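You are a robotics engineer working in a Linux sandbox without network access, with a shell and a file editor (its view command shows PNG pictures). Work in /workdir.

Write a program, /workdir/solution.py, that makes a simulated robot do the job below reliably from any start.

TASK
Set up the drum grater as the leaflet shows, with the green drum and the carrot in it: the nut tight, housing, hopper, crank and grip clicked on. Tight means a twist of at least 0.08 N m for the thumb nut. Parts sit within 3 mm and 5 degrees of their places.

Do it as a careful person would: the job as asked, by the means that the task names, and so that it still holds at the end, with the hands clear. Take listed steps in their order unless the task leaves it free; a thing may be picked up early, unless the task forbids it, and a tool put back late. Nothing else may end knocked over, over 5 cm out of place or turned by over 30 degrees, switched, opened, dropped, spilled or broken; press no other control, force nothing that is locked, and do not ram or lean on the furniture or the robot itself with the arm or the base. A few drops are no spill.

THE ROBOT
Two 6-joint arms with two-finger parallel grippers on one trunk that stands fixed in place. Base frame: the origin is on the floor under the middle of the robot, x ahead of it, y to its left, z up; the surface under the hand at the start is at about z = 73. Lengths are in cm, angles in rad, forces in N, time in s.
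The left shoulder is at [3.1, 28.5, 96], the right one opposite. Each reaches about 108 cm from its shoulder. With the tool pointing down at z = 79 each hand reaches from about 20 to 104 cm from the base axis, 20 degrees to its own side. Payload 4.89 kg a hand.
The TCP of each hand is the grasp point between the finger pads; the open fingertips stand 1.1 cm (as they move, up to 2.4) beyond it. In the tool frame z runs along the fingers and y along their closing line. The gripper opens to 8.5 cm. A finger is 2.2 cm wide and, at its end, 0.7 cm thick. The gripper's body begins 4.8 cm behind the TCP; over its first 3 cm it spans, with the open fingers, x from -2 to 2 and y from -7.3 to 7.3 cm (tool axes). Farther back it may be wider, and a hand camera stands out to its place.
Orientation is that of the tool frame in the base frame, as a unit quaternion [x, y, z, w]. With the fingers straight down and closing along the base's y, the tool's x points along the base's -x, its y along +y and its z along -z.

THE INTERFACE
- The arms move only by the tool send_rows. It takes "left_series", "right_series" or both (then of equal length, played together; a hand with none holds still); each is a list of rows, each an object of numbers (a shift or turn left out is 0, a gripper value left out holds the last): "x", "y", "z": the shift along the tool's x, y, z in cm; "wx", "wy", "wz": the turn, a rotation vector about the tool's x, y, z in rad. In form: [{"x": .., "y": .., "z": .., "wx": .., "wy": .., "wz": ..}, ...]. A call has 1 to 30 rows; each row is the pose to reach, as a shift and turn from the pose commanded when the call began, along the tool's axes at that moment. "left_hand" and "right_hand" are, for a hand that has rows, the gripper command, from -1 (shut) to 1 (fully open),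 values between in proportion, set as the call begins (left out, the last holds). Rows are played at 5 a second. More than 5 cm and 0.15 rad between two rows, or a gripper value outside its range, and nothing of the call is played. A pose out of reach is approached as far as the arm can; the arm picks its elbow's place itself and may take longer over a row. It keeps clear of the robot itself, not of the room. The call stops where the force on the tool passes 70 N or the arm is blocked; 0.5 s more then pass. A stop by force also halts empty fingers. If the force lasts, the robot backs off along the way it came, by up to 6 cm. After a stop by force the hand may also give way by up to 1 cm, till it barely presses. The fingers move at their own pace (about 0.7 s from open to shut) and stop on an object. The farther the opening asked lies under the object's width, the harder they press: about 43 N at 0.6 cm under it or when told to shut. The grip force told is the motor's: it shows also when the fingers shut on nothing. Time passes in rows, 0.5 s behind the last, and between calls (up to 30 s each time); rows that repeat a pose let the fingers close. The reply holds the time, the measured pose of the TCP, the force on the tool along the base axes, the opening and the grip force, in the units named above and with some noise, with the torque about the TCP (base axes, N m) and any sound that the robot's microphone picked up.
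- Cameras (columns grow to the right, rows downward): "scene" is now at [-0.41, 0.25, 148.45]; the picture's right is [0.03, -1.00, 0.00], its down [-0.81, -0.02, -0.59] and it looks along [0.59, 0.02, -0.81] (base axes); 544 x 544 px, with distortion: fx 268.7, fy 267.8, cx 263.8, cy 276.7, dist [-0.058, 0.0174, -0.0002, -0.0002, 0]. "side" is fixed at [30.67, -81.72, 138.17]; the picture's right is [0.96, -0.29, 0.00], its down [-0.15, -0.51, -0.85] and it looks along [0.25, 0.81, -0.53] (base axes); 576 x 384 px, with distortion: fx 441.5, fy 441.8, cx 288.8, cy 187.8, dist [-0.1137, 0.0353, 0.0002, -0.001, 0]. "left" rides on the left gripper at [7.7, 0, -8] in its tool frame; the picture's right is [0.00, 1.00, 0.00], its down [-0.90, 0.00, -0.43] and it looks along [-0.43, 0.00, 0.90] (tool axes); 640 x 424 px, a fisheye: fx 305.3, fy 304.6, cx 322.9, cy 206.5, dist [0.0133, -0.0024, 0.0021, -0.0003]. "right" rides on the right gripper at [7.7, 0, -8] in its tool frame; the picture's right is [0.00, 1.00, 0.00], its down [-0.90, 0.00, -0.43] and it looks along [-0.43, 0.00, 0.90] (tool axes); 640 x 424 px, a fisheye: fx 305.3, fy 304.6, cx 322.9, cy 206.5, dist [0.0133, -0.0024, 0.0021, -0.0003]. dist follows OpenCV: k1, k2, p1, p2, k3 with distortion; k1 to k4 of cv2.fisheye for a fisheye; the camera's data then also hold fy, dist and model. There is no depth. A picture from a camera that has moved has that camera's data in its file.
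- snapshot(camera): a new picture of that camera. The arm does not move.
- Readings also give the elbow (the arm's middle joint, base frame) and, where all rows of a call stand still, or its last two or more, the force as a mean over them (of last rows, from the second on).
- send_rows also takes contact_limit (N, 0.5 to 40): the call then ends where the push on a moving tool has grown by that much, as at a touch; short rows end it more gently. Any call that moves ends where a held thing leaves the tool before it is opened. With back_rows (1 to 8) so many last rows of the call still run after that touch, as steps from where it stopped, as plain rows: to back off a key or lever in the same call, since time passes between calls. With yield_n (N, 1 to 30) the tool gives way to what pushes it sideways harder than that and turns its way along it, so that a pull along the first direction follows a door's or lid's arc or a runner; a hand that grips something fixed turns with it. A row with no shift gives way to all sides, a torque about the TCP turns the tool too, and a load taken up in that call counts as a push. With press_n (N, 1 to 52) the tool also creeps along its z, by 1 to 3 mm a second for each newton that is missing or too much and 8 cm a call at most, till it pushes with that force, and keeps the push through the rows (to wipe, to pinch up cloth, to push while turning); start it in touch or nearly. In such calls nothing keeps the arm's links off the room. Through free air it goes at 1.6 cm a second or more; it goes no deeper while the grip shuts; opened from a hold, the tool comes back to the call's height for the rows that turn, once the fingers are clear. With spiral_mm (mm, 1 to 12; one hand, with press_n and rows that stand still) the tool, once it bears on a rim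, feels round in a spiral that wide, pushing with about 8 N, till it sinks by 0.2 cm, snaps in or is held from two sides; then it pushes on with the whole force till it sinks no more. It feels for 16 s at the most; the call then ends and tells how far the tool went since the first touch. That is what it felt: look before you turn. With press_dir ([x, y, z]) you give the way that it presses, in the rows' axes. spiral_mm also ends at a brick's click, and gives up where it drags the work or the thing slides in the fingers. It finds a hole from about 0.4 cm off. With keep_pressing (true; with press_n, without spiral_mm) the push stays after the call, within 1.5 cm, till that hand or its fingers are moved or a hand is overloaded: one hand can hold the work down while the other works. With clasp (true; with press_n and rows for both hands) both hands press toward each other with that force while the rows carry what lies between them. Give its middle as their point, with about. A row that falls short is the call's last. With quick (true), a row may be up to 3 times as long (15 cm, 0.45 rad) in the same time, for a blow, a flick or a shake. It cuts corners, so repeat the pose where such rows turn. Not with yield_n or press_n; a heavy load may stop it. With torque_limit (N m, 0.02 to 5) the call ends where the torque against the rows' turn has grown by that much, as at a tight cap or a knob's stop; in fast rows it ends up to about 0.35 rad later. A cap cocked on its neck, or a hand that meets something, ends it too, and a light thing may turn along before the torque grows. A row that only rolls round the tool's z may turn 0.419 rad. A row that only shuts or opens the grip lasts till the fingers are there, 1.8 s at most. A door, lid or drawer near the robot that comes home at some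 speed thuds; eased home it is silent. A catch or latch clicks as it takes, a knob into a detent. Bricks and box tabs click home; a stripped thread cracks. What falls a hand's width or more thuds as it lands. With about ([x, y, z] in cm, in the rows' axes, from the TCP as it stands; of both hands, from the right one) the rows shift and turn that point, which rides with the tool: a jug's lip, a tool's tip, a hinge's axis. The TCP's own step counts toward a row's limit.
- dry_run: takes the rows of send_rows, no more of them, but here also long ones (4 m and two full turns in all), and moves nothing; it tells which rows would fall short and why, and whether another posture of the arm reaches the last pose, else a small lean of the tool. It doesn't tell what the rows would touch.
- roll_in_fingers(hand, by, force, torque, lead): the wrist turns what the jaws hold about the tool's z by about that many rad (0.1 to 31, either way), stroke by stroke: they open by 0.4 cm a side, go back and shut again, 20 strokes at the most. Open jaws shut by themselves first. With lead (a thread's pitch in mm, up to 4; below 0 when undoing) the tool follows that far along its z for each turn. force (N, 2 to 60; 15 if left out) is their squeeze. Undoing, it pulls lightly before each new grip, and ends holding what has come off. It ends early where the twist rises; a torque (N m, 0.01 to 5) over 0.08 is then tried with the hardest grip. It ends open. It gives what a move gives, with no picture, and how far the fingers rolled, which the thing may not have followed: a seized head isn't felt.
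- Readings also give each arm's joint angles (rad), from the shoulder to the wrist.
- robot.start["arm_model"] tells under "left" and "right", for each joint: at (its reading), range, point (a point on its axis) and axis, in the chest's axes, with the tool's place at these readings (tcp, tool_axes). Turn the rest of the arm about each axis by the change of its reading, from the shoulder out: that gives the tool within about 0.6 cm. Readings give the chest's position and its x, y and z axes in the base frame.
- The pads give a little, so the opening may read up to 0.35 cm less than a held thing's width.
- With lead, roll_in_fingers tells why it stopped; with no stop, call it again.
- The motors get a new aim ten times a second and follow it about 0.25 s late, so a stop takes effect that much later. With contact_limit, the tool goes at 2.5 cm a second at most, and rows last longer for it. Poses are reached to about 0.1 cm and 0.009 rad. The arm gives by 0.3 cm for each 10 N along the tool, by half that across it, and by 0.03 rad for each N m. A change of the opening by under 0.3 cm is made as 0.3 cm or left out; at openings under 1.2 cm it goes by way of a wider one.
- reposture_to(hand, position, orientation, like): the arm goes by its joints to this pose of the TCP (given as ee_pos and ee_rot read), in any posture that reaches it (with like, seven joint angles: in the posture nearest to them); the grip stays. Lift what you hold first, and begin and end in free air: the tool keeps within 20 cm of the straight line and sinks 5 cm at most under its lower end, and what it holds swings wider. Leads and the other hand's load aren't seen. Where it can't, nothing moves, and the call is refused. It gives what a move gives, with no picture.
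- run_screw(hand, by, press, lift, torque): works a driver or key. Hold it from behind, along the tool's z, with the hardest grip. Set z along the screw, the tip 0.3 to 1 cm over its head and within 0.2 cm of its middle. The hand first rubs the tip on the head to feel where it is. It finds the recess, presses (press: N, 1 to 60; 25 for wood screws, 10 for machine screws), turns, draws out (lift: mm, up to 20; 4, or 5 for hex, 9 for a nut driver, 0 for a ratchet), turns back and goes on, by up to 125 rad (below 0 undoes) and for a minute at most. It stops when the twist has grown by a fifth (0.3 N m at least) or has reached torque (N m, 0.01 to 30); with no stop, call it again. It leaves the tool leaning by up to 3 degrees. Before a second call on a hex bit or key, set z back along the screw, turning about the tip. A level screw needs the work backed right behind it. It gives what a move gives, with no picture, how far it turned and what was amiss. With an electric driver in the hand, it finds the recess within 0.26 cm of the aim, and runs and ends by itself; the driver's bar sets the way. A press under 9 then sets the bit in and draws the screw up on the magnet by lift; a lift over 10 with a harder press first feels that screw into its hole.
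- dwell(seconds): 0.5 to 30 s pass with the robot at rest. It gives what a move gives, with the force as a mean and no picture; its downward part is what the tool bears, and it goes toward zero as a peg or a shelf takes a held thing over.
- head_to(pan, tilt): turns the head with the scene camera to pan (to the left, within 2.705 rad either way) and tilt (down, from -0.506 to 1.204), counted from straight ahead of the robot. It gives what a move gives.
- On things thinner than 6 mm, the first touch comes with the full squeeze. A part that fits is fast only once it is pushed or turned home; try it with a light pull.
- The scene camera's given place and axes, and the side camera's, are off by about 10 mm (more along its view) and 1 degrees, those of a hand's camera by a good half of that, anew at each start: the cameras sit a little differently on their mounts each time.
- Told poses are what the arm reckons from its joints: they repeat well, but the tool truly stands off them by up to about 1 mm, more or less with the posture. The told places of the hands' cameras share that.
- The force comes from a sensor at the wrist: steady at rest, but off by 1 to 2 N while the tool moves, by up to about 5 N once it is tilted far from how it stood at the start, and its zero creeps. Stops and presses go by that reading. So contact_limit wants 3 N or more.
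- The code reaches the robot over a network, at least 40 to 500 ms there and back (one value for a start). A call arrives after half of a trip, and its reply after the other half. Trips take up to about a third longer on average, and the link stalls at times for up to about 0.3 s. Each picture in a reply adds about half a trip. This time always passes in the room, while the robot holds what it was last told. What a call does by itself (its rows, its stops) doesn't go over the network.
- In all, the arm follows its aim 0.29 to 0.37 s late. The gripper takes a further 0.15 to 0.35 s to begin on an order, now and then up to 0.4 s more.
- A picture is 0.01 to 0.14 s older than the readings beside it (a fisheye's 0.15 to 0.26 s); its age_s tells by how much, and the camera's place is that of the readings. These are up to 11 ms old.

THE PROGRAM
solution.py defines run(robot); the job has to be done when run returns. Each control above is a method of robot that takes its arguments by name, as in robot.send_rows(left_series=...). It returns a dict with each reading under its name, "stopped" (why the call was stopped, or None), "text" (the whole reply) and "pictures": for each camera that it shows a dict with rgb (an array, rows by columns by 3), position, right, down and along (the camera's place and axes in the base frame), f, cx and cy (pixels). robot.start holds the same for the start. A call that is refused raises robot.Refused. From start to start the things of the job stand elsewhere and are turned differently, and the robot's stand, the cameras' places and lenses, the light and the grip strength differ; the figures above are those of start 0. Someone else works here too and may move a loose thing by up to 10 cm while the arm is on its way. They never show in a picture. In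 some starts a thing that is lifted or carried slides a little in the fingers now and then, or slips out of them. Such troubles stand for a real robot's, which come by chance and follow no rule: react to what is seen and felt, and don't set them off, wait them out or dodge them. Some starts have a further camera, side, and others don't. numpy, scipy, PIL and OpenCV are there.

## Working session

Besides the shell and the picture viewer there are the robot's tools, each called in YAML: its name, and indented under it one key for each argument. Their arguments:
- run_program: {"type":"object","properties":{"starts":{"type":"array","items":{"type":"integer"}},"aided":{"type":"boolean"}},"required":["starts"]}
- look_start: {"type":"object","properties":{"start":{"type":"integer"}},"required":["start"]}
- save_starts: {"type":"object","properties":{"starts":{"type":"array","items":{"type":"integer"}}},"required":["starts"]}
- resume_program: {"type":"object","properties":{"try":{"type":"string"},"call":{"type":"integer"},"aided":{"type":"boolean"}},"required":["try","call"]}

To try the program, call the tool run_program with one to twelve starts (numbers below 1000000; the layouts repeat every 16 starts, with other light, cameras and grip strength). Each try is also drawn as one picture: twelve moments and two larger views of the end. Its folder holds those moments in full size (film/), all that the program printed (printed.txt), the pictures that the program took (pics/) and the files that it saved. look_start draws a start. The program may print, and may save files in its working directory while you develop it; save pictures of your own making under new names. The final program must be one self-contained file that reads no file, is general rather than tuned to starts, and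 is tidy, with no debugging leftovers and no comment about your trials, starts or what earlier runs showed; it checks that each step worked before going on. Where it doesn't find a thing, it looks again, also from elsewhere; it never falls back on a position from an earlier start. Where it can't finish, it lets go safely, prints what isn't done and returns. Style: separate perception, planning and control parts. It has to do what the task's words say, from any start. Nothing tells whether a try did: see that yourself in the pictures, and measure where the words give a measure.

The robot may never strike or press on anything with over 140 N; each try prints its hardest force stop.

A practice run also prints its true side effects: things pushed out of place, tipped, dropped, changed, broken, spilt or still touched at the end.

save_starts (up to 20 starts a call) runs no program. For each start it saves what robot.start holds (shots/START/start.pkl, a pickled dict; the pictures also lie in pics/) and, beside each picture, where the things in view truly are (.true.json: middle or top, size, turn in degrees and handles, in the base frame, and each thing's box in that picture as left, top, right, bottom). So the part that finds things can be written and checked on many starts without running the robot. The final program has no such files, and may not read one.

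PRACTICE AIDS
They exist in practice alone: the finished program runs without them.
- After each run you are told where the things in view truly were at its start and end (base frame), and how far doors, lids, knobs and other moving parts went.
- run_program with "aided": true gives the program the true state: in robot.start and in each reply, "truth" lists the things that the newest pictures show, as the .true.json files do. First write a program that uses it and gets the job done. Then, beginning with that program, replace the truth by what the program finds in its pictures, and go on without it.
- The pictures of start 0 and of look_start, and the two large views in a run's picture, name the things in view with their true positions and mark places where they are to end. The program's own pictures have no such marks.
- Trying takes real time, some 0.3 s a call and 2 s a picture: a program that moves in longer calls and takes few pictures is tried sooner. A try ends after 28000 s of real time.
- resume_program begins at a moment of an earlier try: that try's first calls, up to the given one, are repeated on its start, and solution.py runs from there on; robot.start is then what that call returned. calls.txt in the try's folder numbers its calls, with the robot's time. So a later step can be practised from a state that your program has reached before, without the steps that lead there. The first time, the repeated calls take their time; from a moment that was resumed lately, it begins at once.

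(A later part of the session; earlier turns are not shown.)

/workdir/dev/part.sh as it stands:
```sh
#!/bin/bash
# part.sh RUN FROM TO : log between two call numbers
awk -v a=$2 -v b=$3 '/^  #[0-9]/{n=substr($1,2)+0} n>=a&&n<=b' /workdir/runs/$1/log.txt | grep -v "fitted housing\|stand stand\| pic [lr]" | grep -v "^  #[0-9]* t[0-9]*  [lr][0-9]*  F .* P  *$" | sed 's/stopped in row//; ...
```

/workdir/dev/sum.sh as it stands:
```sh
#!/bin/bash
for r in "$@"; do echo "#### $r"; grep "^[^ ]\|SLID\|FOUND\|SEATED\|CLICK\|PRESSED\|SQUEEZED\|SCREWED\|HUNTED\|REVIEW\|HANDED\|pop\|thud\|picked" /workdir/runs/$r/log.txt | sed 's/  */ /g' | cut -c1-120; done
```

```bash
cd /workdir; dev/part.sh 027_start101 210 405 170 | grep -v "^ held\|fitted" | head -120
```

```text
 seated housing im55 q 0.73 moved [-0. 0. 0.01] [-0.2 0. -0. ] at [-0.51 0.03 12.15]
 examine crank im57 q 0.69 moved [ 0.02 0.03 -0.13] [2.8 0.5 0.3] at [22.99 -4.45 0.7 ]
 #218 t559 r11 right_hand=-0.02 F [-0.1 -0.1 -0.5] M [ 0.01 -0.01 -0.01] gap 4.130 P [22.93 -4.15 8.66] 
 confirm crank im59 q 0.70 moved [-0. -0.01 0.02] [-0. -0. -0.2] at [22.99 -4.46 0.72]
 #221 t564 r9 cl=8 F [-0.1 0.4 0.3] M [-0.06 -0.03 -0. ] gap 4.130 P [23. -4.45 3.61] 
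 #222 t566 r2 right_hand=-1.0 F [0.1 0.2 0.7] M [-0.01 0.01 -0.01] gap 1.990 P [22.92 -4.42 3.63] 
 #223 t569 r9 cl=7 F [-0.1 -0.1 -0.7] M [ 0.01 -0.01 -0.03] gap 1.990 P [22.97 -4.45 7.59] 
 picked crank right tilt 0 w 1.960 open 4.160
 #227 t579 r8 cl=6 F [0.2 0.5 0.1] M [-0.06 0.04 -0.02] gap 1.990 P [-23.68 -8.24 3.66] 
 #228 t583 r15 cl=4 F [-0.4 0.4 0.7] M [-0.02 -0.05 -0.01] gap 1.990 P [-23.63 -8.18 2.79] 14 (right): TOUCH 
 #229 t585 r2 right_hand=-0.02 F [-0.3 0.4 0.1] M [-0.04 -0.05 -0.01] gap 4.200 P [-23.63 -8.18 2.8 ] 
 examine crank im62 q 0.59 moved [-0.01 -0.04 0.01] [-0.1 -0. 0.4] at [-23.56 -8.22 -0.1 ]
 #235 t615 r7 right_hand=-0.02 F [ 0.1 -0.3 -0.2] M [ 0.06 0.02 -0.02] gap 4.200 P [-23.56 -8.19 7.67] 
 confirm crank im64 q 0.77 moved [-0.02 0.04 -0.06] [-0. 0. -0.] at [-23.58 -8.18 -0.15]
 #238 t620 r10 cl=8 F [0.1 0.6 0. ] M [-0.08 0.01 -0.02] gap 4.200 P [-23.61 -8.16 2.67] 
 #239 t622 r2 right_hand=-1.0 F [-0.1 0.6 0.1] M [-0.08 -0.01 -0.01] gap 1.990 P [-23.61 -8.16 2.67] 
 #240 t626 r9 cl=7 F [-0.1 0. -0.7] M [ 0.01 -0.01 -0.04] gap 1.990 P [-23.6 -8.16 6.72] 
 picked crank right tilt 0 w 1.960 open 4.160
 #244 t631 r8 cl=6 F [-0.1 -0.1 -0. ] M [ 0.02 -0.01 -0.01] gap 1.990 P [-23.62 -8.28 3.65] 
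 #245 t634 r16 cl=4 F [0.1 0.6 0.5] M [-0.04 0.04 -0.01] gap 1.970 P [-23.64 -8.3 2.65] 13 (right): TOUCH 
 #246 t636 r2 right_hand=-0.02 F [0.1 0. 0.2] M [ 0.03 0.03 -0.01] gap 4.200 P [-23.64 -8.3 2.65] 
 examine crank im67 q 0.50 moved [ 0.04 -0.01 0.11] [ 6.4 -1.3 0.7] at [-23.52 -8.17 -0.13]
 #252 t671 r7 right_hand=-0.02 F [-0.1 0.2 0. ] M [-0.01 -0. -0.03] gap 4.200 P [-23.75 -9.05 7.69] 
 confirm crank im69 q 0.75 moved [-0. 0.02 -0.11] [-6.4 1.6 -0.9] at [-23.56 -8.26 -0.16]
 #255 t676 r10 cl=8 F [-0.6 0.3 0. ] M [-0.03 -0.07 -0.01] gap 4.200 P [-23.61 -8.21 2.7 ] 
 #256 t678 r2 right_hand=-1.0 F [-0.2 -0.1 -0.1] M [ 0.03 -0.04 -0.01] gap 1.970 P [-23.6 -8.22 2.7 ] 
 #257 t681 r9 cl=7 F [ 0.3 0.7 -0.4] M [-0.07 0.06 -0.03] gap 1.970 P [-23.63 -8.26 6.67] 
 picked crank right tilt 0 w 1.960 open 4.160
 #261 t686 r8 cl=6 F [-0.1 0.5 -0.5] M [-0.04 0.03 -0.02] gap 1.970 P [-23.67 -8.32 3.67] 
 #262 t690 r16 cl=4 F [-0. 0.4 0.9] M [-0.03 -0. -0.01] gap 1.970 P [-23.64 -8.25 2.66] 14 (right): TOUCH 
 #263 t692 r2 right_hand=-0.02 F [-0. 0.3 0.1] M [-0.02 -0.01 -0.01] gap 4.200 P [-23.64 -8.25 2.66] 
 examine crank im72 q 0.48 moved [ 0.07 -0.01 0.13] [ 6.8 -1.6 0.4] at [-23.49 -8.11 -0.13]
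 #269 t725 r7 right_hand=-0.02 F [ 0.1 0. -0.1] M [ 0.01 0.03 -0.03] gap 4.200 P [-23.75 -9.02 7.65] 
 confirm crank im74 q 0.76 moved [-0. 0.02 -0.1 ] [-6.5 1.7 -0.8] at [-23.53 -8.21 -0.15]
 #272 t730 r9 cl=8 F [0.4 0.3 0. ] M [-0.03 0.07 -0.02] gap 4.200 P [-23.52 -8.18 2.76] 
 #273 t732 r2 right_hand=-1.0 F [-0.3 0.7 0.3] M [-0.09 -0.04 -0.02] gap 1.970 P [-23.53 -8.17 2.76] 
 #274 t735 r9 cl=7 F [ 0.2 0.1 -0.8] M [ 0.02 0.05 -0.04] gap 1.970 P [-23.55 -8.2 6.81] 
 picked crank right tilt 0 w 1.960 open 4.160
 #278 t741 r8 cl=6 F [-0. 0.7 -0.3] M [-0.08 0.01 -0.02] gap 1.970 P [-23.63 -8.33 3.72] 
 #279 t744 r16 cl=4 F [-0.5 -0.1 0.6] M [ 0.01 -0.03 -0.01] gap 1.970 P [-23.56 -8.28 2.76] 14 (right): TOUCH 
 #280 t746 r2 right_hand=-0.02 F [ 0.1 0.4 -0.2] M [-0.05 0.01 -0.01] gap 4.200 P [-23.55 -8.27 2.76] 
 examine crank im77 q 0.51 moved [ 0.01 -0.01 0.08] [ 6.5 -1.5 0.5] at [-23.51 -8.12 -0.14]
 #286 t780 r7 right_hand=-0.02 F [0.1 0.5 0.4] M [-0.06 0.02 -0.01] gap 4.200 P [-23.69 -9.01 7.63] 
 confirm crank im79 q 0.76 moved [-0. 0.01 -0.1 ] [-6.4 1.6 -0.8] at [-23.55 -8.23 -0.16]
 #289 t785 r10 cl=8 F [ 0.4 0.2 -0.3] M [-0.02 0.06 -0.01] gap 4.200 P [-23.57 -8.25 2.7 ] 
 #290 t787 r2 right_hand=-1.0 F [0.1 0.4 0.1] M [-0.03 0.03 0.01] gap 1.970 P [-23.57 -8.25 2.69] 
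 #291 t790 r9 cl=7 F [-0.2 0.6 -0.7] M [-0.06 -0.01 -0.03] gap 1.970 P [-23.52 -8.25 6.7 ] 
 picked crank right tilt 0 w 1.960 open 4.160
 #295 t796 r8 cl=6 F [-0.2 0.6 -0.3] M [-0.06 -0.01 -0.01] gap 1.970 P [-23.63 -8.3 3.6 ] 
 #296 t799 r15 cl=4 F [-0.3 1.1 0.7] M [-0.13 0.02 -0.01] gap 1.970 P [-23.62 -8.28 2.66] 14 (right): TOUCH 
 #297 t801 r2 right_hand=-0.02 F [-0.3 0.7 0.4] M [-0.08 -0.02 -0.01] gap 4.200 P [-23.62 -8.28 2.66] 
crank: the crank cannot be held as its seat needs it
 examine crank im82 q 0.51 moved [ 0.02 -0.01 0.14] [ 6.1 -1.2 0.7] at [-23.54 -8.15 -0.1 ]
 #303 t844 r7 right_hand=-0.02 F [-0.1 0.1 0. ] M [ 0.01 -0.01 -0.02] gap 4.200 P [-23.69 -9.02 7.66] 
 confirm crank im84 q 0.77 moved [ 0. 0.01 -0.12] [-6.2 1.2 -0.9] at [-23.57 -8.25 -0.16]
 #306 t849 r9 cl=8 F [-0.2 0.4 0. ] M [-0.04 -0.04 -0.02] gap 4.200 P [-23.55 -8.21 2.73] 
 #307 t851 r2 right_hand=-1.0 F [-0.8 0.6 0.6] M [-0.06 -0.12 -0.01] gap 1.990 P [-23.55 -8.21 2.74] 
 #308 t854 r9 cl=7 F [-0.3 0.4 -0.5] M [-0.04 -0.02 -0.03] gap 1.990 P [-23.56 -8.25 6.71] 
 picked crank right tilt 0 w 1.960 open 4.160
 #312 t859 r8 cl=6 F [-0.2 0.4 -0.3] M [-0.04 -0. 0. ] gap 1.970 P [-23.53 -8.26 3.71] 
 #313 t863 r16 cl=4 F [-0.1 0.8 0.8] M [-0.08 -0.03 0. ] gap 1.970 P [-23.5 -8.22 2.73] 14 (right): TOUCH 
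 #314 t865 r2 right_hand=-0.02 F [-0.4 0.4 0.1] M [-0.04 -0.06 -0.02] gap 4.200 P [-23.5 -8.22 2.73] 
 examine crank im87 q 0.51 moved [ 0.05 -0.03 0.1 ] [ 6.8 -1.6 0.6] at [-23.45 -8.08 -0.12]
 #320 t910 r7 right_hand=-0.02 F [-0.2 0.2 0. ] M [-0.01 -0.01 -0.01] gap 4.200 P [-23.73 -9.02 7.74] 
 confirm crank im89 q 0.74 moved [-0. 0.01 -0.11] [-7. 1.7 -0.7] at [-23.49 -8.2 -0.15]
 #323 t915 r9 cl=8 F [-0.6 0.3 0.4] M [-0.03 -0.07 -0.01] gap 4.200 P [-23.43 -8.19 2.74] 
 #324 t917 r2 right_hand=-1.0 F [-0.2 0.2 0.5] M [-0.01 -0.05 -0. ] gap 1.970 P [-23.43 -8.19 2.74] 
 #325 t920 r9 cl=7 F [ 0.4 0.4 -0.5] M [-0.03 0.07 -0.02] gap 1.970 P [-23.44 -8.25 6.7 ] 
 picked crank right tilt 0 w 1.960 open 4.160
 #329 t925 r8 cl=6 F [-0. 0.6 0. ] M [-0.06 0.01 -0.02] gap 1.970 P [-23.55 -8.3 3.68] 
 #330 t929 r16 cl=4 F [-0.2 0.4 0.6] M [-0.02 -0.01 -0.01] gap 1.970 P [-23.54 -8.24 2.7 ] 15 (right): TOUCH 
 #331 t931 r2 right_hand=-0.02 F [-0.1 0.1 -0.2] M [-0.01 -0.01 -0.01] gap 4.200 P [-23.54 -8.24 2.7 ] 
 examine crank im92 q 0.51 moved [ 0.01 -0.01 0.1 ] [ 6.8 -2.1 0.2] at [-23.53 -8.07 -0.18]
crank: there is no way to take the crank
 examine crank im94 q 0.66 moved [0.12 0. 0.01] [-6.8 2.2 -0.4] at [-23.47 -8.22 -0.06]
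 #342 t981 l10 left_hand=-0.25 F [-0.6 0.4 0.5] M [-0.02 -0.11 -0.01] gap 3.310 P [-20.05 -8.17 7.58] 
 confirm crank im96 q 0.68 moved [-0.01 0. -0. ] [ 0. -0. -0.] at [-23.47 -8.21 -0.06]
 #345 t986 l9 cl=8 F [-0.9 0.2 1.1] M [ 0. -0.13 -0.01] gap 3.310 P [-20.08 -8.24 2.52] 
 #346 t988 l2 left_hand=-1.0 F [-0.6 0.6 1.1] M [-0.06 -0.09 -0. ] gap 1.200 P [-20.08 -8.24 2.51] 
 #347 t991 l9 cl=7 F [-1.1 0.6 0.3] M [-0.06 -0.17 -0.01] gap 1.200 P [-20.1 -8.26 6.54] 
 picked crank left tilt 0 w 0.980 open 3.180
 #350 t1002 r14 right_hand=-0.16 F [-4. 3.1 -0.1] M [-0.29 -0.35 -0.11] gap 3.600 P [ 2.27 -19.75 30.11] 
 #354 t1007 r9 cl=8 F [-4.5 3. -0.1] M [-0.27 -0.42 -0.16] gap 3.600 P [ -0.3 -17.05 26.67] 
 #355 t1010 r2 right_hand=-1.0 F [-3.9 3.6 0.1] M [-0.24 -0.42 -0.21] gap 1.990 P [ -0.27 -17.05 26.68] 
 #356 t1011 l2 left_hand=-0.53 F [-0.5 1.8 1.2] M [-0.19 0.04 -0.13] gap 1.990 P [ -3.87 -13.92 23.92] 
 HANDED OVER by left True
 #366 t1036 l17 left_hand=0.73 F [-0.4 1. 0.2] M [-0.12 -0.06 0. ] gap 7.370 P [-5.89 0.16 17.86] 
 #368 t1041 l9 cl=8 F [-0.7 0.1 0.8] M [ 0.01 -0.09 -0. ] gap 7.370 P [-5.95 -0.02 12.7 ] 
 #369 t1045 l10 yield_n=2 left_hand=-1.0 F [-0.8 0.6 1.9] M [-0.05 -0.09 0.01] gap 5.640 P [-5.93 0.02 12.73] 
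 #370 t1046 l4 F [-2.5 1.6 1.6] M [-0.04 -0.08 0.09] gap 5.640 P [-5.88 -0.03 12.72] 
 fit_slid 1 views unslid 0.46 slid 0.52 by [-0.08 -0.03 0.22] [0. 4. 1.] gap 1.970
 #373 t1052 r4 F [-0.4 0.6 -0.4] M [-0.08 -0.02 -0.03] gap 1.970 P [10.29 -0.15 14.28] 
 fit_slid 1 views unslid 0.32 slid 0.51 by [ 0.3 -0. -0.09] [ 0. 1. -1.] gap 1.970
 #377 t1058 r2 cl=5 F [-0.4 0.8 -0.5] M [-0.09 -0.04 -0.02] gap 1.970 P [ 8.17 0.01 14.04] LF [-0.5 0.5 1.4] [-0.03 -0.06 -0.01] 
 #378 t1062 r22 cl=5 F [-1. -0. -0.3] M [-0.12 -0.08 -0. ] gap 1.970 P [ 6.48 0.02 14.15] LF [-0.1 0.9 0.8] [-0.03 -0. 0.06] 18 (right): TOUCH 
 advanced crank short 0.521
 #379 t1064 r4 press_n=5.43 F [ 5.7 0.6 -0.1] M [-0.07 0.03 0.05] gap 1.970 P [ 6.13 -0.03 14.16] LF [-6.3 -0.1 0.5] [ 0. -0.2 -0.08] 
 slid in crank True short 0.172
 #380 t1066 r4 F [ 5.6 0.4 -0.1] M [-0.05 0.05 0.04] gap 1.970 P [ 6.12 -0.04 14.16] LF [-6.1 0.3 0.5] [-0.04 -0.16 -0.08] 
 #381 t1068 r4 F [ 5.6 0.4 -0.2] M [-0.05 0.04 0.04] gap 1.970 P [ 6.11 -0.03 14.16] LF [-6.2 0.3 0.3] [-0.04 -0.16 -0.09] 
 #382 t1070 r4 F [8.4 0.1 0.1] M [-0.01 -0.01 0.05] gap 1.970 P [ 6.14 -0.05 14.17] LF [-8.6 0.4 1.1] [-0.01 -0.18 -0.09] 
 #383 t1072 r4 F [10.1 0.2 -0. ] M [-0.02 -0.02 0.06] gap 1.970 P [ 6.23 -0.05 14.17] LF [-11.2 0.7 0.4] [-0.04 -0.17 -0.09] 
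 #384 t1074 r4 F [11.5 0.9 -0.1] M [-0.05 -0.02 0.04] gap 1.970 P [ 6.21 -0.08 14.18] LF [-11.6 0.3 0.6] [-0.02 -0.12 -0.13] 
 #385 t1075 r4 F [13.1 0.2 1.3] M [-0.11 -0.09 0.06] gap 1.970 P [ 6.2 -0.06 14.16] LF [-13.2 0.6 0.5] [-0.01 0.01 -0.07] 
 #386 t1077 r4 F [14.4 1.4 -0.7] M [-0.03 -0.23 -0. ] gap 1.970 P [ 6.23 -0.09 14.19] LF [-17.1 -0.2 1. ] [-0.01 -0.04 -0.17] 
 #387 t1079 r4 F [16.1 0.3 -0.3] M [ 0. -0.27 0.05] gap 1.970 P [ 6.22 -0.1 14.21] LF [-17.1 -0.6 1.1] [ 0.01 -0.04 -0.14] 
 #388 t1081 r4 F [18.3 -0.2 0.3] M [-0.07 -0.25 0.06] gap 1.970 P [ 6.21 -0.07 14.19] LF [-21.1 0.2 1.6] [-0.05 0.05 -0.05] 
 #389 t1083 r4 F [19.6 0.2 -0.8] M [ 0.01 -0.31 0.01] gap 1.970 P [ 6.19 -0.08 14.22] LF [-21.1 0.5 -0.5] [-0.04 0.05 -0.09] 
 #390 t1085 r4 F [19.4 0.3 -0.3] M [ 0.03 -0.38 -0.01] gap 1.970 P [ 6.17 -0.12 14.19] LF [-22.8 1.2 -0.3] [-0.01 0.13 -0.06] 
 #391 t1087 r4 F [21.5 1.4 -0.8] M [-0.06 -0.36 -0.02] gap 1.970 P [ 6.09 -0.11 14.24] LF [-25.6 -0.4 0.1] [-0. 0.1 -0.11] {'heard': 'snap'}
 #392 t1089 r4 F [18.3 -0.2 0.4] M [-0.09 -0.37 0.03] gap 1.970 P [ 6.1 -0.08 14.23] LF [-20.6 0.3 0.9] [-0.05 0.19 0. ] 
 #393 t1090 r4 F [15.8 -0.3 0.9] M [-0.07 -0.3 0.03] gap 1.970 P [ 6.07 -0.08 14.22] LF [-16.1 1. -1.2] [-0.01 0.22 0.01] 
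 #394 t1092 r4 F [12.8 -0.8 0.9] M [-0.05 -0.3 0.06] gap 1.970 P [ 6.07 -0.08 14.21] LF [-13. 2.7 0.1] [-0.05 0.22 0.06] 
 #395 t1094 r4 F [ 8.8 -0.2 -0.5] M [-0.06 -0.3 0.01] gap 1.970 P [ 6.1 -0.12 14.22] LF [-9.4 1.5 -0.1] [-0.05 0.21 0.02] 
 #396 t1096 r4 F [ 7.1 -0.2 0.1] M [-0.04 -0.27 -0. ] gap 1.970 P [ 6.05 -0.11 14.21] LF [-7.8 0.8 -0.5] [0.01 0.16 0.05] 
 #397 t1098 r4 F [ 3.7 -0.6 0.3] M [ 0.01 -0.18 -0. ] gap 1.970 P [ 6.02 -0.14 14.19] LF [-3.8 1.4 0.8] [-0.04 0.12 0.05] 
 #398 t1100 r4 F [3. 0.1 0.1] M [ 0.02 -0.13 -0.02] gap 1.970 P [ 6.02 -0.15 14.19] LF [-3.5 1.1 1.1] [-0.04 0.1 0.02] 
 #399 t1102 r4 F [ 2.3 -1.1 0.4] M [-0.01 -0.09 -0. ] gap 1.970 P [ 6.04 -0.12 14.18] LF [-0.5 1.2 0.2] [-0.03 0.11 0.06] 
 CLICK crank True grip force 36.800 36.500
 #400 t1104 r2 right_hand=-0.16 F [-0.4 0.2 0. ] M [-0.01 -0.03 -0.01] gap 3.550 P [ 6.04 -0.13 14.18] LF [-0.6 0.6 0.7] [-0.06 -0.01 -0.01] 
```

```bash
cd /workdir; dev/part.sh 027_start101 405 500 230 | head -130; dev/sum.sh 022_start85
```

```text
 fitted drum im107 q 0.10 moved [0. 0. 0.] [0. 0. 0.] at [-5.69 0.05 12.15]
 seated crank im108 q 0.60 moved [-0.03 -0.17 -0.05] [-0.8 -0.3 0.5] at [ 4.82 -0.07 12.1 ]
 SEATED crank True [-0.08 0.13 0.57]
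== nut after call 405 real 1730 cpu 244
 examine nut im110 q 0.82 moved [ 0.01 0.04 -0.12] [ 0. -0.2 -0. ] at [17.19 -8.76 -0.06]
 #410 t1134 r25 right_hand=0.19 F [-6.1 3.5 -0.1] M [-0.25 -0.42 -0.1 ] gap 5.090 P [ 22. -11.85 4.9 ] LF [-1. 1. 0.7] [-0.11 -0.08 0.01] 
 confirm nut im112 q 0.83 moved [-0.01 -0.02 0.01] [ 0. -0. -0.] at [17.19 -8.78 -0.05]
 #413 t1139 r9 cl=8 F [-5.6 3.8 -0.5] M [-0.22 -0.33 -0.04] gap 5.090 P [18.37 -9.52 2.25] LF [-1.1 0.9 0.4] [-0.12 -0.11 -0.01] 
 #414 t1141 r2 right_hand=-1.0 F [-5.5 3.5 -0.4] M [-0.22 -0.33 -0.06] gap 2.760 P [18.38 -9.53 2.25] LF [-1.1 1.1 0.4] [-0.13 -0.1 -0.02] 
 #415 t1144 r9 cl=7 F [-5.9 3.9 -0.4] M [-0.24 -0.37 -0.06] gap 2.760 P [18.36 -9.56 6.19] LF [-1. 1.1 0.6] [-0.12 -0.09 -0. ] 
 held nut im113 q 0.80 moved [-0.01 -0. 0. ] [-0. -0. -0.] at [17.17 -8.79 3.9 ]
 picked nut right tilt 60 w 2.840 open 5.040
 #417 t1146 l4 F [-1.1 0.9 0.6] M [-0.11 -0.1 -0.01] gap 5.640 P [-5.94 -0.11 12.79] 
 #418 t1148 l4 F [-2.4 0.8 0. ] M [-0.08 -0.06 0.01] gap 5.640 P [-5.83 -0.08 12.83] 
 held nut im114 q 0.62 moved [ 0.02 0.02 -0.06] [0. 0.1 0. ] at [12.12 0.1 12.13]
 fitted drum im115 q 0.00 moved [0. 0. 0.] [0. 0. 0.] at [-5.68 0.04 12.14]
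 held nut im116 q 0.62 moved [-0.01 0.02 0.02] [-0. -0. -0.] at [ 9.13 -0.03 12.14]
 fitted drum im117 q 0.00 moved [0. 0. 0.] [0. 0. 0.] at [-5.66 0.05 12.17]
 #427 t1168 r8 cl=5 F [ 2. 2.6 -1.2] M [-0.28 -0.19 0.14] gap 2.760 P [ 9.03 -0.14 13.63] LF [-4.9 -0.2 -0.1] [ 0.06 -0.16 -0.06] 
 advanced nut short 0.615
 #429 t1174 r10 press_n=2.24 F [ 3. 4. -3.4] M [-0.22 -0.36 -0.03] gap 2.760 P [ 8.82 -0.29 13.58] LF [-4.9 -0.9 -0.9] [-0.01 -0.06 -0.06] 
 #430 t1176 r4 F [ 0.3 3.1 -2.9] M [-0.24 -0.34 0.02] gap 2.760 P [ 8.82 -0.26 13.59] LF [-1.6 -0. 0.1] [ 0.01 -0.08 0.05] 
 #431 t1178 r4 F [-2.7 2.5 -2.2] M [-0.22 -0.36 -0.02] gap 2.760 P [ 8.82 -0.24 13.56] LF [-0.6 -0.1 0.3] [-0.01 -0.05 0.08] 
 #432 t1180 r4 F [-3.4 1.8 -1.7] M [-0.26 -0.3 0.12] gap 2.760 P [ 8.82 -0.25 13.54] LF [ 2.6 0.6 -0.5] [ 0.05 -0.02 0.06] 
 #433 t1182 r4 F [-3.2 1.3 -1.3] M [-0.23 -0.3 0.11] gap 2.760 P [ 8.82 -0.25 13.53] LF [ 2.3 1.1 -0.1] [-0.01 -0.08 0.09] 
 #434 t1184 r4 F [-5.1 3.4 -3.9] M [-0.24 -0.24 0.09] gap 2.760 P [ 8.82 -0.28 13.55] LF [1.8 1.6 0.1] [-0.06 -0.16 0.08] 
 #435 t1186 r4 F [-7.9 1.3 -1. ] M [-0.24 -0.24 0.1 ] gap 2.760 P [ 8.84 -0.28 13.51] LF [ 5.9 1.9 -0.6] [-0.08 -0.01 0.1 ] 
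 #436 t1188 r4 F [-3.8 2.6 -0.8] M [-0.24 -0.24 0.06] gap 2.760 P [ 8.84 -0.29 13.46] LF [ 0.1 1.6 -0.6] [-0.07 -0.01 0.01] 
 #437 t1190 r4 F [-2.8 2.4 -1.1] M [-0.23 -0.18 0.05] gap 2.760 P [ 8.84 -0.29 13.46] LF [-0.4 1.6 -0.5] [-0.09 -0.04 0.03] 
 #438 t1191 r1 right_hand=0.04 F [-2.8 2.3 -1.2] M [-0.22 -0.23 0.08] gap 4.440 P [ 8.85 -0.28 13.46] LF [-0.4 1.4 -0.6] [-0.06 -0.03 0.01] 
 #439 t1193 r4 quick=True F [-7.9 2.9 2.2] M [-0.4 -0.33 -0.78] gap 4.440 P [ 8.8 -1.55 12.37] LF [-0.4 1.4 0. ] [-0.06 0.01 0.02] 
 #440 t1196 r3 right_hand=-1.0 F [-7.6 2.5 1.5] M [-0.33 -0.32 -0.8 ] gap 2.760 P [ 8.84 -1.56 12.34] LF [-0.3 1.4 -0.2] [-0.08 0.01 0.02] 
 #441 t1197 r10 torque_limit=0.2 F [-7. 3.9 1.8] M [-0.37 -0.35 -0.89] gap 2.710 P [ 8.96 -1.29 12.51] LF [ 0.3 -0.1 -0.6] [0.06 0.05 0. ] 3 (right): the torque grew by the amount asked {'heard': 'pop'}
 #442 t1198 r3 F [-6.4 7.8 2. ] M [-0.32 -0.35 -0.72] gap 2.710 P {'heard': 'snap'}
 #443 t1200 r4 F [-6.3 7.7 1.7] M [-0.28 -0.33 -0.7 ] gap 2.710 P [ 8.93 -1.32 12.56] 
 #445 t1204 r4 F [-4.5 10. 1.7] M [-0.3 -0.28 -0.79] gap 2.710 P [ 8.9 -1.39 12.65] 
 #447 t1208 r4 F [-4.5 12.9 4.1] M [-0.25 -0.16 -0.88] gap 2.710 P [ 8.91 -1.39 12.67] 
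 #449 t1211 r4 F [-3.9 12.1 4. ] M [-0.24 -0.28 -0.81] gap 2.710 P [ 8.91 -1.38 12.71] 
 #451 t1215 r4 F [-3.3 10.9 3.3] M [-0.2 -0.28 -0.77] gap 2.710 P [ 8.91 -1.39 12.75] 
 #453 t1218 r4 F [-2.7 11. 2.9] M [-0.23 -0.25 -0.85] gap 2.710 P [ 8.9 -1.35 12.82] 
 #455 t1222 r4 F [-3.9 7.3 2.9] M [-0.14 -0.14 -0.63] gap 2.710 P [ 8.91 -1.32 12.83] 
 #457 t1225 r4 F [-5.7 6.9 1.5] M [-0.25 -0.4 -0.59] gap 2.710 P [ 8.93 -1.31 12.91] 
 #458 t1229 r7 torque_limit=0.2 F [-1.6 7.1 -1.5] M [-0.2 -0.16 -0.14] gap 2.760 P [ 8.89 -0.24 13.62] LF [-0.3 -3.3 -0. ] [ 0.06 -0.08 -0.23] 
 #459 t1232 r1 right_hand=0.04 F [-2.6 2.6 -0.9] M [-0.26 -0.25 0.1 ] gap 4.390 P [ 8.9 -0.22 13.59] LF [ 0.4 0.2 -0.5] [0.01 0.05 0.01] 
 #460 t1234 r4 quick=True F [-7.6 3.1 2.1] M [-0.38 -0.34 -0.74] gap 4.390 P [ 8.89 -1.56 12.43] LF [ 0.5 -0.6 -0.8] [ 0.09 0.13 -0.01] 
 #461 t1236 r3 right_hand=-1.0 F [-7.6 2.3 1.9] M [-0.38 -0.31 -0.77] gap 2.760 P [ 8.91 -1.55 12.42] LF [-0.1 -0.4 -0.7] [0.1 0.03 0.03] 
 #462 t1237 r10 torque_limit=0.2 F [-6. 5.1 1.3] M [-0.37 -0.28 -0.85] gap 2.710 P [ 8.97 -1.31 12.63] LF [ 0.7 0.7 -2. ] [0.16 0.1 0.09] 3 (right): the torque grew by the amount asked 
 #464 t1241 r4 F [-6.2 9. 5.4] M [-0.25 -0.01 -0.84] gap 2.710 P [ 8.95 -1.37 12.6 ] 
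 #466 t1245 r4 F [-6.2 8.6 5.5] M [-0.24 -0.03 -0.77] gap 2.710 P [ 8.94 -1.38 12.65] 
 #468 t1248 r4 F [-4.5 11.2 7.4] M [-0.16 -0.04 -0.87] gap 2.710 P [ 8.95 -1.4 12.7 ] 
 #470 t1252 r4 F [-4. 11.5 7.9] M [-0.16 -0.01 -0.89] gap 2.710 P [ 8.96 -1.38 12.73] 
 #472 t1255 r4 F [-3.6 10.5 6.1] M [-0.13 -0.12 -0.78] gap 2.710 P [ 8.96 -1.39 12.8 ] 
 #474 t1259 r4 F [-3.3 11. 6.2] M [-0.19 -0.13 -0.72] gap 2.710 P [ 8.96 -1.37 12.85] 
 #476 t1262 r4 F [-4.9 8. 8.5] M [-0.15 -0.08 -0.58] gap 2.710 P [ 8.98 -1.34 12.87] 
 #478 t1266 r4 F [-5.8 7.6 7.6] M [-0.16 -0.13 -0.63] gap 2.710 P [ 8.98 -1.3 12.92] 
 #479 t1268 r7 torque_limit=0.2 F [-1.1 9.8 4.9] M [-0.12 -0.11 -0.06] gap 2.710 P [ 8.95 -0.07 13.62] LF [ 1.6 -0.3 0.5] [ 0.01 0.04 -0.21] 
 #480 t1271 r1 right_hand=0.04 F [-2.7 2.8 -1. ] M [-0.29 -0.25 0.13] gap 4.390 P [ 8.94 -0.05 13.62] LF [-0.5 0.1 -0.4] [-0.01 -0.02 -0.02] 
 #481 t1273 r4 quick=True F [-7.3 2.5 2.1] M [-0.38 -0.34 -0.75] gap 4.390 P [ 8.91 -1.73 12.05] LF [-0.4 0.3 0.2] [-0.03 -0.01 -0.01] 
 #482 t1275 r3 right_hand=-1.0 F [-6.5 3.8 8.6] M [-0.21 -0.17 -0.76] gap 2.760 P [ 8.98 -1.73 12.33] LF [0.6 0.3 1.5] [-0.03 0.01 -0.03] 
 #483 t1278 r10 torque_limit=0.2 F [-3.5 1.5 1.4] M [-0.25 -0.38 -0.15] gap 2.760 P [ 9.01 -0.73 13.45] LF [ 0.5 -0.2 0.8] [ 0.01 -0.18 -0.01] 7 (right): the torque grew by the amount asked {'heard': 'pop'}
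 #485 t1282 r4 F [-3.7 4.1 2.4] M [-0.19 -0.35 -0.17] gap 2.760 P [ 9.04 -0.76 13.46] 
 #487 t1286 r4 F [-3.1 5.9 2.3] M [-0.16 -0.35 -0.15] gap 2.760 P [ 9.03 -0.79 13.54] 
 #489 t1289 r4 F [-4.7 4.1 4.5] M [-0.13 -0.3 -0.05] gap 2.760 P [ 9.06 -0.69 13.51] 
 #491 t1293 r4 F [-3.2 6. 3.5] M [-0.14 -0.38 -0.09] gap 2.760 P [ 9.05 -0.65 13.56] 
 #493 t1296 r4 F [-1.9 5.9 5.7] M [-0.1 -0.25 -0.07] gap 2.760 P [ 9.05 -0.61 13.59] 
 #495 t1300 r4 F [-2. 6.1 5.6] M [-0.15 -0.33 0.01] gap 2.760 P [ 9.07 -0.56 13.6 ] 
 #497 t1303 r4 F [-2.6 6.4 7.9] M [-0.14 -0.25 -0. ] gap 2.760 P [ 9.07 -0.49 13.6 ] 
 #499 t1307 r4 F [-3. 6.4 7.4] M [-0.19 -0.19 0.06] gap 2.760 P [ 9.06 -0.43 13.63] 
 #500 t1308 r2 torque_limit=0.2 F [-1.4 8.1 7.1] M [-0.19 -0.22 0.04] gap 2.760 P [ 9.11 -0.12 13.68] LF [ 2.8 -1. 2.5] [-0.04 0.01 -0.4 ] 
#### 022_start85
== bowl after call 36 real 105 cpu 29
 picked bowl right tilt 0 w 0.400 open 2.600
 SEATED bowl True [0. 0.09 0.05]
== housing after call 61 real 190 cpu 32
 picked housing right tilt 30 w 3.660 open 5.860
 HANDED OVER by right True
 CLICK housing True snap grip force 38.900 0.000
 SEATED housing True [0.01 0.04 0.08]
== drum after call 106 real 332 cpu 39
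 picked drum left tilt 0 w 5.760 open 7.960
 SEATED drum True [0.13 0.11 0.36]
== bush after call 136 real 432 cpu 44
 picked bush right tilt 45 w 3.180 open 5.380
bush: the bush did not go into its seat
 FOUND bush im46 q 0.67 moved [-14.8 -14.59 9.42] [ 0.1 -51. 25.6] at [ -5.34 -14.81 20.97]
bush: the bush did not go into its seat
 FOUND bush im53 q 0.65 moved [-14.86 -14.51 9.35] [ 0.1 -50.9 25.8] at [ -5.36 -14.72 20.87]
 picked bush right tilt 45 w 3.180 open 5.380
bush: the bush did not go into its seat
 FOUND bush im65 q 0.74 moved [-14.76 -14.33 9.49] [ -0.1 -47.2 28.5] at [ -5.31 -14.67 20.96]
bush: the bush did not go into its seat
 FOUND bush im72 q 0.75 moved [-14.83 -14.42 9.42] [ -0. -47.3 28.4] at [ -5.31 -14.7 20.92]
 #283 t655 r18 F [ 2.9 -0.2 -0.3] M [0.04 0.4 0.08] gap 0.000 P stopped in row 14 (right hand): the held thing left the 
bush: stopped in row 14 (right hand): the held thing left the tool; the commanded pose is now the measured one
 HUNTED bush [-16.962 -15.647 1.584] [ 0.007 0.019 -1. ]
 picked bush left tilt 15 w 2.300 open 4.500
 HANDED OVER by left True
 SEATED bush True [0.13 0.01 2.12]
== crank after call 342 real 1298 cpu 66
 picked crank right tilt 0 w 1.960 open 4.160
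 picked crank left tilt 0 w 0.980 open 3.180
 HANDED OVER by left True
 SLID crank im104 q 0.72 moved [-0.75 -0.14 2.8 ] [ 0.3 47.7 2.4] at [14.25 -0.16 15.06]
crank: the crank has slid in the fingers
 FOUND crank im105 q 0.60 moved [-17.06 -13.31 7.21] [-14.5 -36.8 -45.6] at [ -4.96 -12.8 22.41]
 CLICK crank True snap grip force 38.700 40.000
 SEATED crank True [-0.01 0.09 1.21]
== nut after call 440 real 1675 cpu 88
 picked nut right tilt 60 w 2.840 open 5.040
 #468 t1048 r4 quick=True torque_limit=0.3 F [ 5.3 -1.5 2.1] M [0.23 0.4 0.55] gap 2.750 P [ 9.65 -1.05 12.85] LF [ 2.6 
 SCREWED False pop short 1.511
 SEATED nut False [0.72 0.58 1.2 ]
nut: the nut is not home
 CLICK housing True snap grip force 0.500 0.000
 PRESSED HOME housing True
 #542 t1198 r10 yield_n=2 right_hand=-1.0 F [ 1.2 -0.2 0.9] M [ 0.2 -0.05 0.18] gap 2.720 P [ 8.48 0.19 13.9 ] LF [-1.5 
 SCREWED True short -0.129
 SEATED nut True [0.13 0.09 0.56]
 CLICK housing True snap grip force 0.000 0.100
 PRESSED HOME housing True
== grip after call 733 real 2928 cpu 98
 picked grip right tilt 105 w 2.140 open 4.340
 picked grip right tilt 60 w 2.140 open 4.340
 SQUEEZED True snap
 SEATED grip True [-0.03 0.09 0.44]
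== hopper after call 800 real 3305 cpu 111
hopper: the hopper was moved
 HUNTED hopper [19.868 8.095 -0.037] [ 0.003 -0.009 1. ]
 picked hopper right tilt 30 w 5.800 open 8.000
hopper: stopped in row 5 (right hand): the held thing left the tool; the commanded pose is now the measured one
 HUNTED hopper [15.098 9.183 2.339] [ 0.99 -0.003 0.138]
 picked hopper right tilt 45 w 5.800 open 6.700
 CLICK hopper True snap grip force 0.000 39.000
 SEATED hopper True [0.05 0.01 0.07]
== carrot after call 868 real 3592 cpu 122
 picked carrot left tilt 0 w 2.860 open 5.060
 SEATED carrot True [-0.24 0.22 1.32]
== pusher after call 897 real 3715 cpu 130
 picked pusher left tilt 0 w 3.180 open 5.380
 SEATED pusher True [-0.06 0.15 0.44]
The grater is set up.
== end after call 925 real 3838 cpu 133
```

```bash
cd /workdir; dev/part.sh 027_start101 630 760 200 | grep -v " r4 F" | cut -c1-190 | head -90
```

```text
 #630 t1566 l4 F [-1.6 1.5 -0.2] M [-0.04 -0.03 0.08] gap 5.640 P [-5.69 -0.02 12.81] 
 #631 t1568 l4 F [-1.4 1.4 -0.2] M [-0.06 0.01 0.06] gap 5.640 P [-5.7 -0.03 12.81] 
 #632 t1570 l4 F [-3.7 -0.4 1.8] M [-0.11 -0.08 0.04] gap 5.640 P [-5.7 -0.01 12.79] 
 #633 t1575 r18 right_hand=0.04 F [-2.1 1. 0.2] M [-0.14 -0.25 -0.07] gap 4.440 P [ 9.67 -1.58 18.54] LF [-6.2 -0.8 1. ] [-0.11 -0.1 0.09] 
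 #635 t1580 r10 cl=8 F [-2.2 1.7 -0.1] M [-0.2 -0.25 -0.03] gap 4.440 P [ 8.21 -0.47 13.63] LF [-5.2 -0.3 0.1] [-0.06 0.03 0.11] 
 #636 t1584 r10 yield_n=2 right_hand=-1.0 F [-2.2 2.2 0.1] M [-0.16 -0.27 -0.09] gap 2.760 P [ 8.32 -0.35 13.74] LF [-4. -0.2 0.3] [-0.22 0.04 -0.13] {'heard': 'pop'}
 #638 t1587 r3 torque_limit=0.2 F [-1.2 1.8 0.5] M [-0.12 -0.17 0.03] gap 2.760 P [ 8.24 0.18 13.82] LF [-1. 0.3 0.2] [-0.13 0.06 -0.1 ] 
 #639 t1589 r1 right_hand=0.04 F [-1.3 1.1 -0.1] M [-0.12 -0.13 0.01] gap 4.440 P [ 8.23 0.18 13.82] LF [-1.7 0.9 0.2] [-0.11 -0.01 0. ] 
 #640 t1591 r4 quick=True F [-6.8 1.7 2.3] M [-0.46 -0.4 -0.86] gap 4.440 P [ 8.3 -1.43 12.51] LF [-1.2 0.5 0.4] [-0.16 0.03 -0.01] 
 #641 t1593 r3 right_hand=-1.0 F [-6.1 1.8 4.2] M [-0.29 -0.33 -0.85] gap 2.760 P [ 8.29 -1.41 12.56] LF [-1. 1. 0.4] [-0.18 -0. -0.04] 
 #642 t1596 r10 torque_limit=0.2 F [-3.1 1.3 3.7] M [-0.19 -0.37 -0.27] gap 2.760 P [ 8.29 -0.81 13.36] LF [0.9 0.8 0.9] [-0.2 -0.01 -0.05] 7 (right): the torque grew by the amount asked 
 #651 t1611 r1 right_hand=0.04 F [-3. 1.4 -0.2] M [-0.16 -0.35 -0.18] gap 4.440 P [ 8.23 -0.69 13.63] LF [-0.2 1.1 0.2] [-0.07 0.03 0.02] 
 #653 t1615 r3 right_hand=-1.0 F [-2.9 2.4 0.6] M [-0.17 -0.34 -0.18] gap 2.760 P [ 8.23 -0.69 13.66] LF [0.1 0.4 0. ] [-0.03 0.06 -0.07] 
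 #662 t1632 r3 torque_limit=0.2 F [-1.9 1.9 2.1] M [-0.14 -0.09 0.03] gap 2.760 P [ 8.24 0.19 13.8 ] LF [ 1.2 0.8 -0.3] [-0.06 0.04 0. ] 
 #663 t1633 r1 right_hand=0.04 F [-1.7 1.6 -0.2] M [-0.19 -0.19 0.04] gap 4.440 P [ 8.24 0.16 13.71] LF [-0.6 0.7 -0.3] [-0.05 -0.01 0.01] 
 #664 t1635 r4 quick=True F [-6.5 1.6 1.7] M [-0.36 -0.36 -0.81] gap 4.440 P [ 8.26 -1.38 12.63] LF [-0.8 0.7 -0.1] [-0.05 -0.03 0.03] 
 #665 t1638 r3 right_hand=-1.0 F [-6.1 1.3 1.7] M [-0.37 -0.33 -0.81] gap 2.710 P [ 8.26 -1.36 12.58] LF [-0.4 0.4 -0.2] [-0.06 0. -0.03] 
 #666 t1639 r10 torque_limit=0.2 F [-6.4 1.1 1.7] M [-0.45 -0.48 -0.73] gap 2.710 P [ 8.26 -1.2 12.77] LF [0.2 1.1 0.5] [-0.05 0.09 0.03] 3 (right): the torque grew by the amount asked 
 #683 t1670 r7 torque_limit=0.2 F [-2.9 4. -1.3] M [-0.18 -0.16 -0.24] gap 2.710 P [ 8.21 0.13 13.84] LF [-0.5 -1.6 0.7] [-0.07 -0.03 -0.04] 
 #684 t1672 r1 right_hand=0.04 F [-1.6 1.6 -0.8] M [-0.21 -0.16 0.04] gap 4.390 P [ 8.29 0.09 13.78] LF [-0.9 0.6 -0.2] [-0.04 0.04 -0.02] 
 #685 t1674 r4 quick=True F [-6.4 1.6 2.2] M [-0.44 -0.39 -0.82] gap 4.390 P [ 8.26 -1.41 12.63] LF [-1.7 0.6 -0.1] [-0.02 0.09 0. ] 
 #686 t1676 r3 right_hand=-1.0 F [-5.6 2. 2.1] M [-0.45 -0.37 -0.78] gap 2.760 P [ 8.26 -1.39 12.63] LF [-0.8 0.1 -0.1] [-0.01 0.09 -0.02] 
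 #687 t1678 r10 torque_limit=0.2 F [-5.3 1.1 2.1] M [-0.44 -0.45 -0.69] gap 2.760 P [ 8.26 -1.28 12.74] LF [-1.8 -0.3 0.2] [-0.02 -0.13 -0.04] 3 (right): the torque grew by the amount asked 
 #692 t1686 r1 right_hand=0.04 F [-5.8 1.6 1.7] M [-0.4 -0.48 -0.67] gap 4.390 P [ 8.38 -1.35 12.88] LF [-0.4 0.3 -0.3] [-0.06 -0.03 -0.04] 
 #694 t1690 r3 right_hand=-1.0 F [-5.3 2. 3.8] M [-0.3 -0.41 -0.62] gap 2.760 P [ 8.38 -1.35 12.93] LF [-0.4 0. 0.2] [-0.06 0.04 -0.08] 
 #707 t1714 r7 torque_limit=0.2 F [-0.6 3.6 2.2] M [-0.14 -0.24 -0.14] gap 2.760 P [ 8.32 0.16 13.75] LF [-0.4 -1.9 1. ] [-0.09 0.08 -0.14] 
 #708 t1716 r1 right_hand=0.04 F [-1.2 1.8 -0.6] M [-0.21 -0.12 0.03] gap 4.390 P [ 8.26 0.13 13.62] LF [-0.3 0.4 0.4] [-0.05 0.02 -0.03] 
 #709 t1718 r4 quick=True F [-6.1 2. 2.2] M [-0.44 -0.38 -0.76] gap 4.390 P [ 8.31 -1.41 12.63] LF [0. 0.3 0.1] [-0.09 0.06 -0.01] 
 #710 t1721 r3 right_hand=-1.0 F [-6.5 1.9 2.4] M [-0.48 -0.4 -0.8 ] gap 2.760 P [ 8.31 -1.4 12.59] LF [0.4 0.7 0.2] [-0.09 0.09 -0.03] 
 #711 t1722 r10 torque_limit=0.2 F [-6.8 1.2 2.1] M [-0.44 -0.44 -0.82] gap 2.760 P [ 8.28 -1.27 12.75] LF [0.2 0.8 0.4] [-0.11 0.04 -0.01] 3 (right): the torque grew by the amount asked 
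 #722 t1742 r1 right_hand=0.04 F [-5.1 2. 1.5] M [-0.39 -0.45 -0.54] gap 4.390 P [ 8.31 -1.37 12.97] LF [-0. -0.4 0.4] [-0.02 0.05 -0.07] 
 #724 t1746 r3 right_hand=-1.0 F [-4.8 2.6 4.1] M [-0.3 -0.43 -0.6 ] gap 2.760 P [ 8.36 -1.29 13.04] LF [ 0.1 -1.1 0.1] [-0.05 0.12 -0.17] 
 #731 t1759 r7 torque_limit=0.2 F [1.4 5.3 2.2] M [-0.09 -0.17 -0.02] gap 2.760 P [ 8.3 0.17 13.8 ] LF [-1.2 -1.6 0.5] [-0.12 -0.02 -0.34] 
 #732 t1761 r1 right_hand=0.04 F [-1.7 1.6 -0.6] M [-0.17 -0.18 0.04] gap 4.390 P [ 8.29 0.13 13.78] LF [ 0.1 -0.3 0.8] [-0.03 0.04 -0.06] 
 #733 t1764 r4 quick=True F [-6.2 1.6 2.3] M [-0.45 -0.37 -0.77] gap 4.390 P [ 8.33 -1.41 12.43] LF [ 0.3 -0.1 -0. ] [-0.06 0.09 -0.06] 
 #734 t1766 r3 right_hand=-1.0 F [-5.9 2. 4.5] M [-0.35 -0.33 -0.82] gap 2.760 P [ 8.35 -1.42 12.51] LF [ 1.1 -0.7 1.1] [-0.05 0.16 -0.12] 
 #735 t1769 r10 torque_limit=0.2 F [-3. 2.4 0.5] M [-0.27 -0.4 -0.27] gap 2.760 P [ 8.32 -0.74 13.36] LF [-0.4 -0.9 0.8] [-0.05 0.05 -0.1 ] 6 (right): the torque grew by the amount asked 
 #738 t1774 r1 right_hand=0.04 F [-3.2 1.5 0.2] M [-0.19 -0.38 -0.21] gap 4.440 P [ 8.35 -0.7 13.51] LF [-0.4 -0.1 0. ] [-0. 0. -0.03] 
 #740 t1778 r3 right_hand=-1.0 F [-3.2 0.9 0.2] M [-0.15 -0.4 -0.27] gap 2.760 P [ 8.36 -0.71 13.5 ] LF [-0.8 0.1 -0.2] [ 0.01 -0.01 -0. ] 
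 #755 t1805 r3 torque_limit=0.2 F [-1.8 3. -0.3] M [-0.11 -0.1 -0.08] gap 2.760 P [ 8.29 0.17 13.85] LF [ 0.7 -1.1 -0.2] [-0.07 0.13 -0.11] 
 #756 t1806 r1 right_hand=0.04 F [-1. 1.4 -0.4] M [-0.14 -0.1 0.02] gap 4.440 P [ 8.28 0.18 13.84] LF [ 0.1 0.3 -0.5] [-0.03 0.13 -0.02] 
 #757 t1808 r4 quick=True F [-6.1 1.7 2.3] M [-0.44 -0.38 -0.77] gap 4.440 P [ 8.38 -1.47 12.57] LF [-0.1 0.3 -0.3] [-0.06 0.14 -0.01] 
 #758 t1811 r3 right_hand=-1.0 F [-6.3 2.1 2.8] M [-0.35 -0.37 -0.82] gap 2.760 P [ 8.39 -1.46 12.56] LF [-0.1 0.6 -0.3] [-0.07 0.2 -0.04] 
 #759 t1812 r10 torque_limit=0.2 F [-5.8 1.6 2.7] M [-0.34 -0.32 -0.71] gap 2.760 P [ 8.39 -1.24 12.79] LF [ 1.3 -0.5 1.1] [ 0.07 0.25 -0.06] 3 (right): the torque grew by the amount asked 
```

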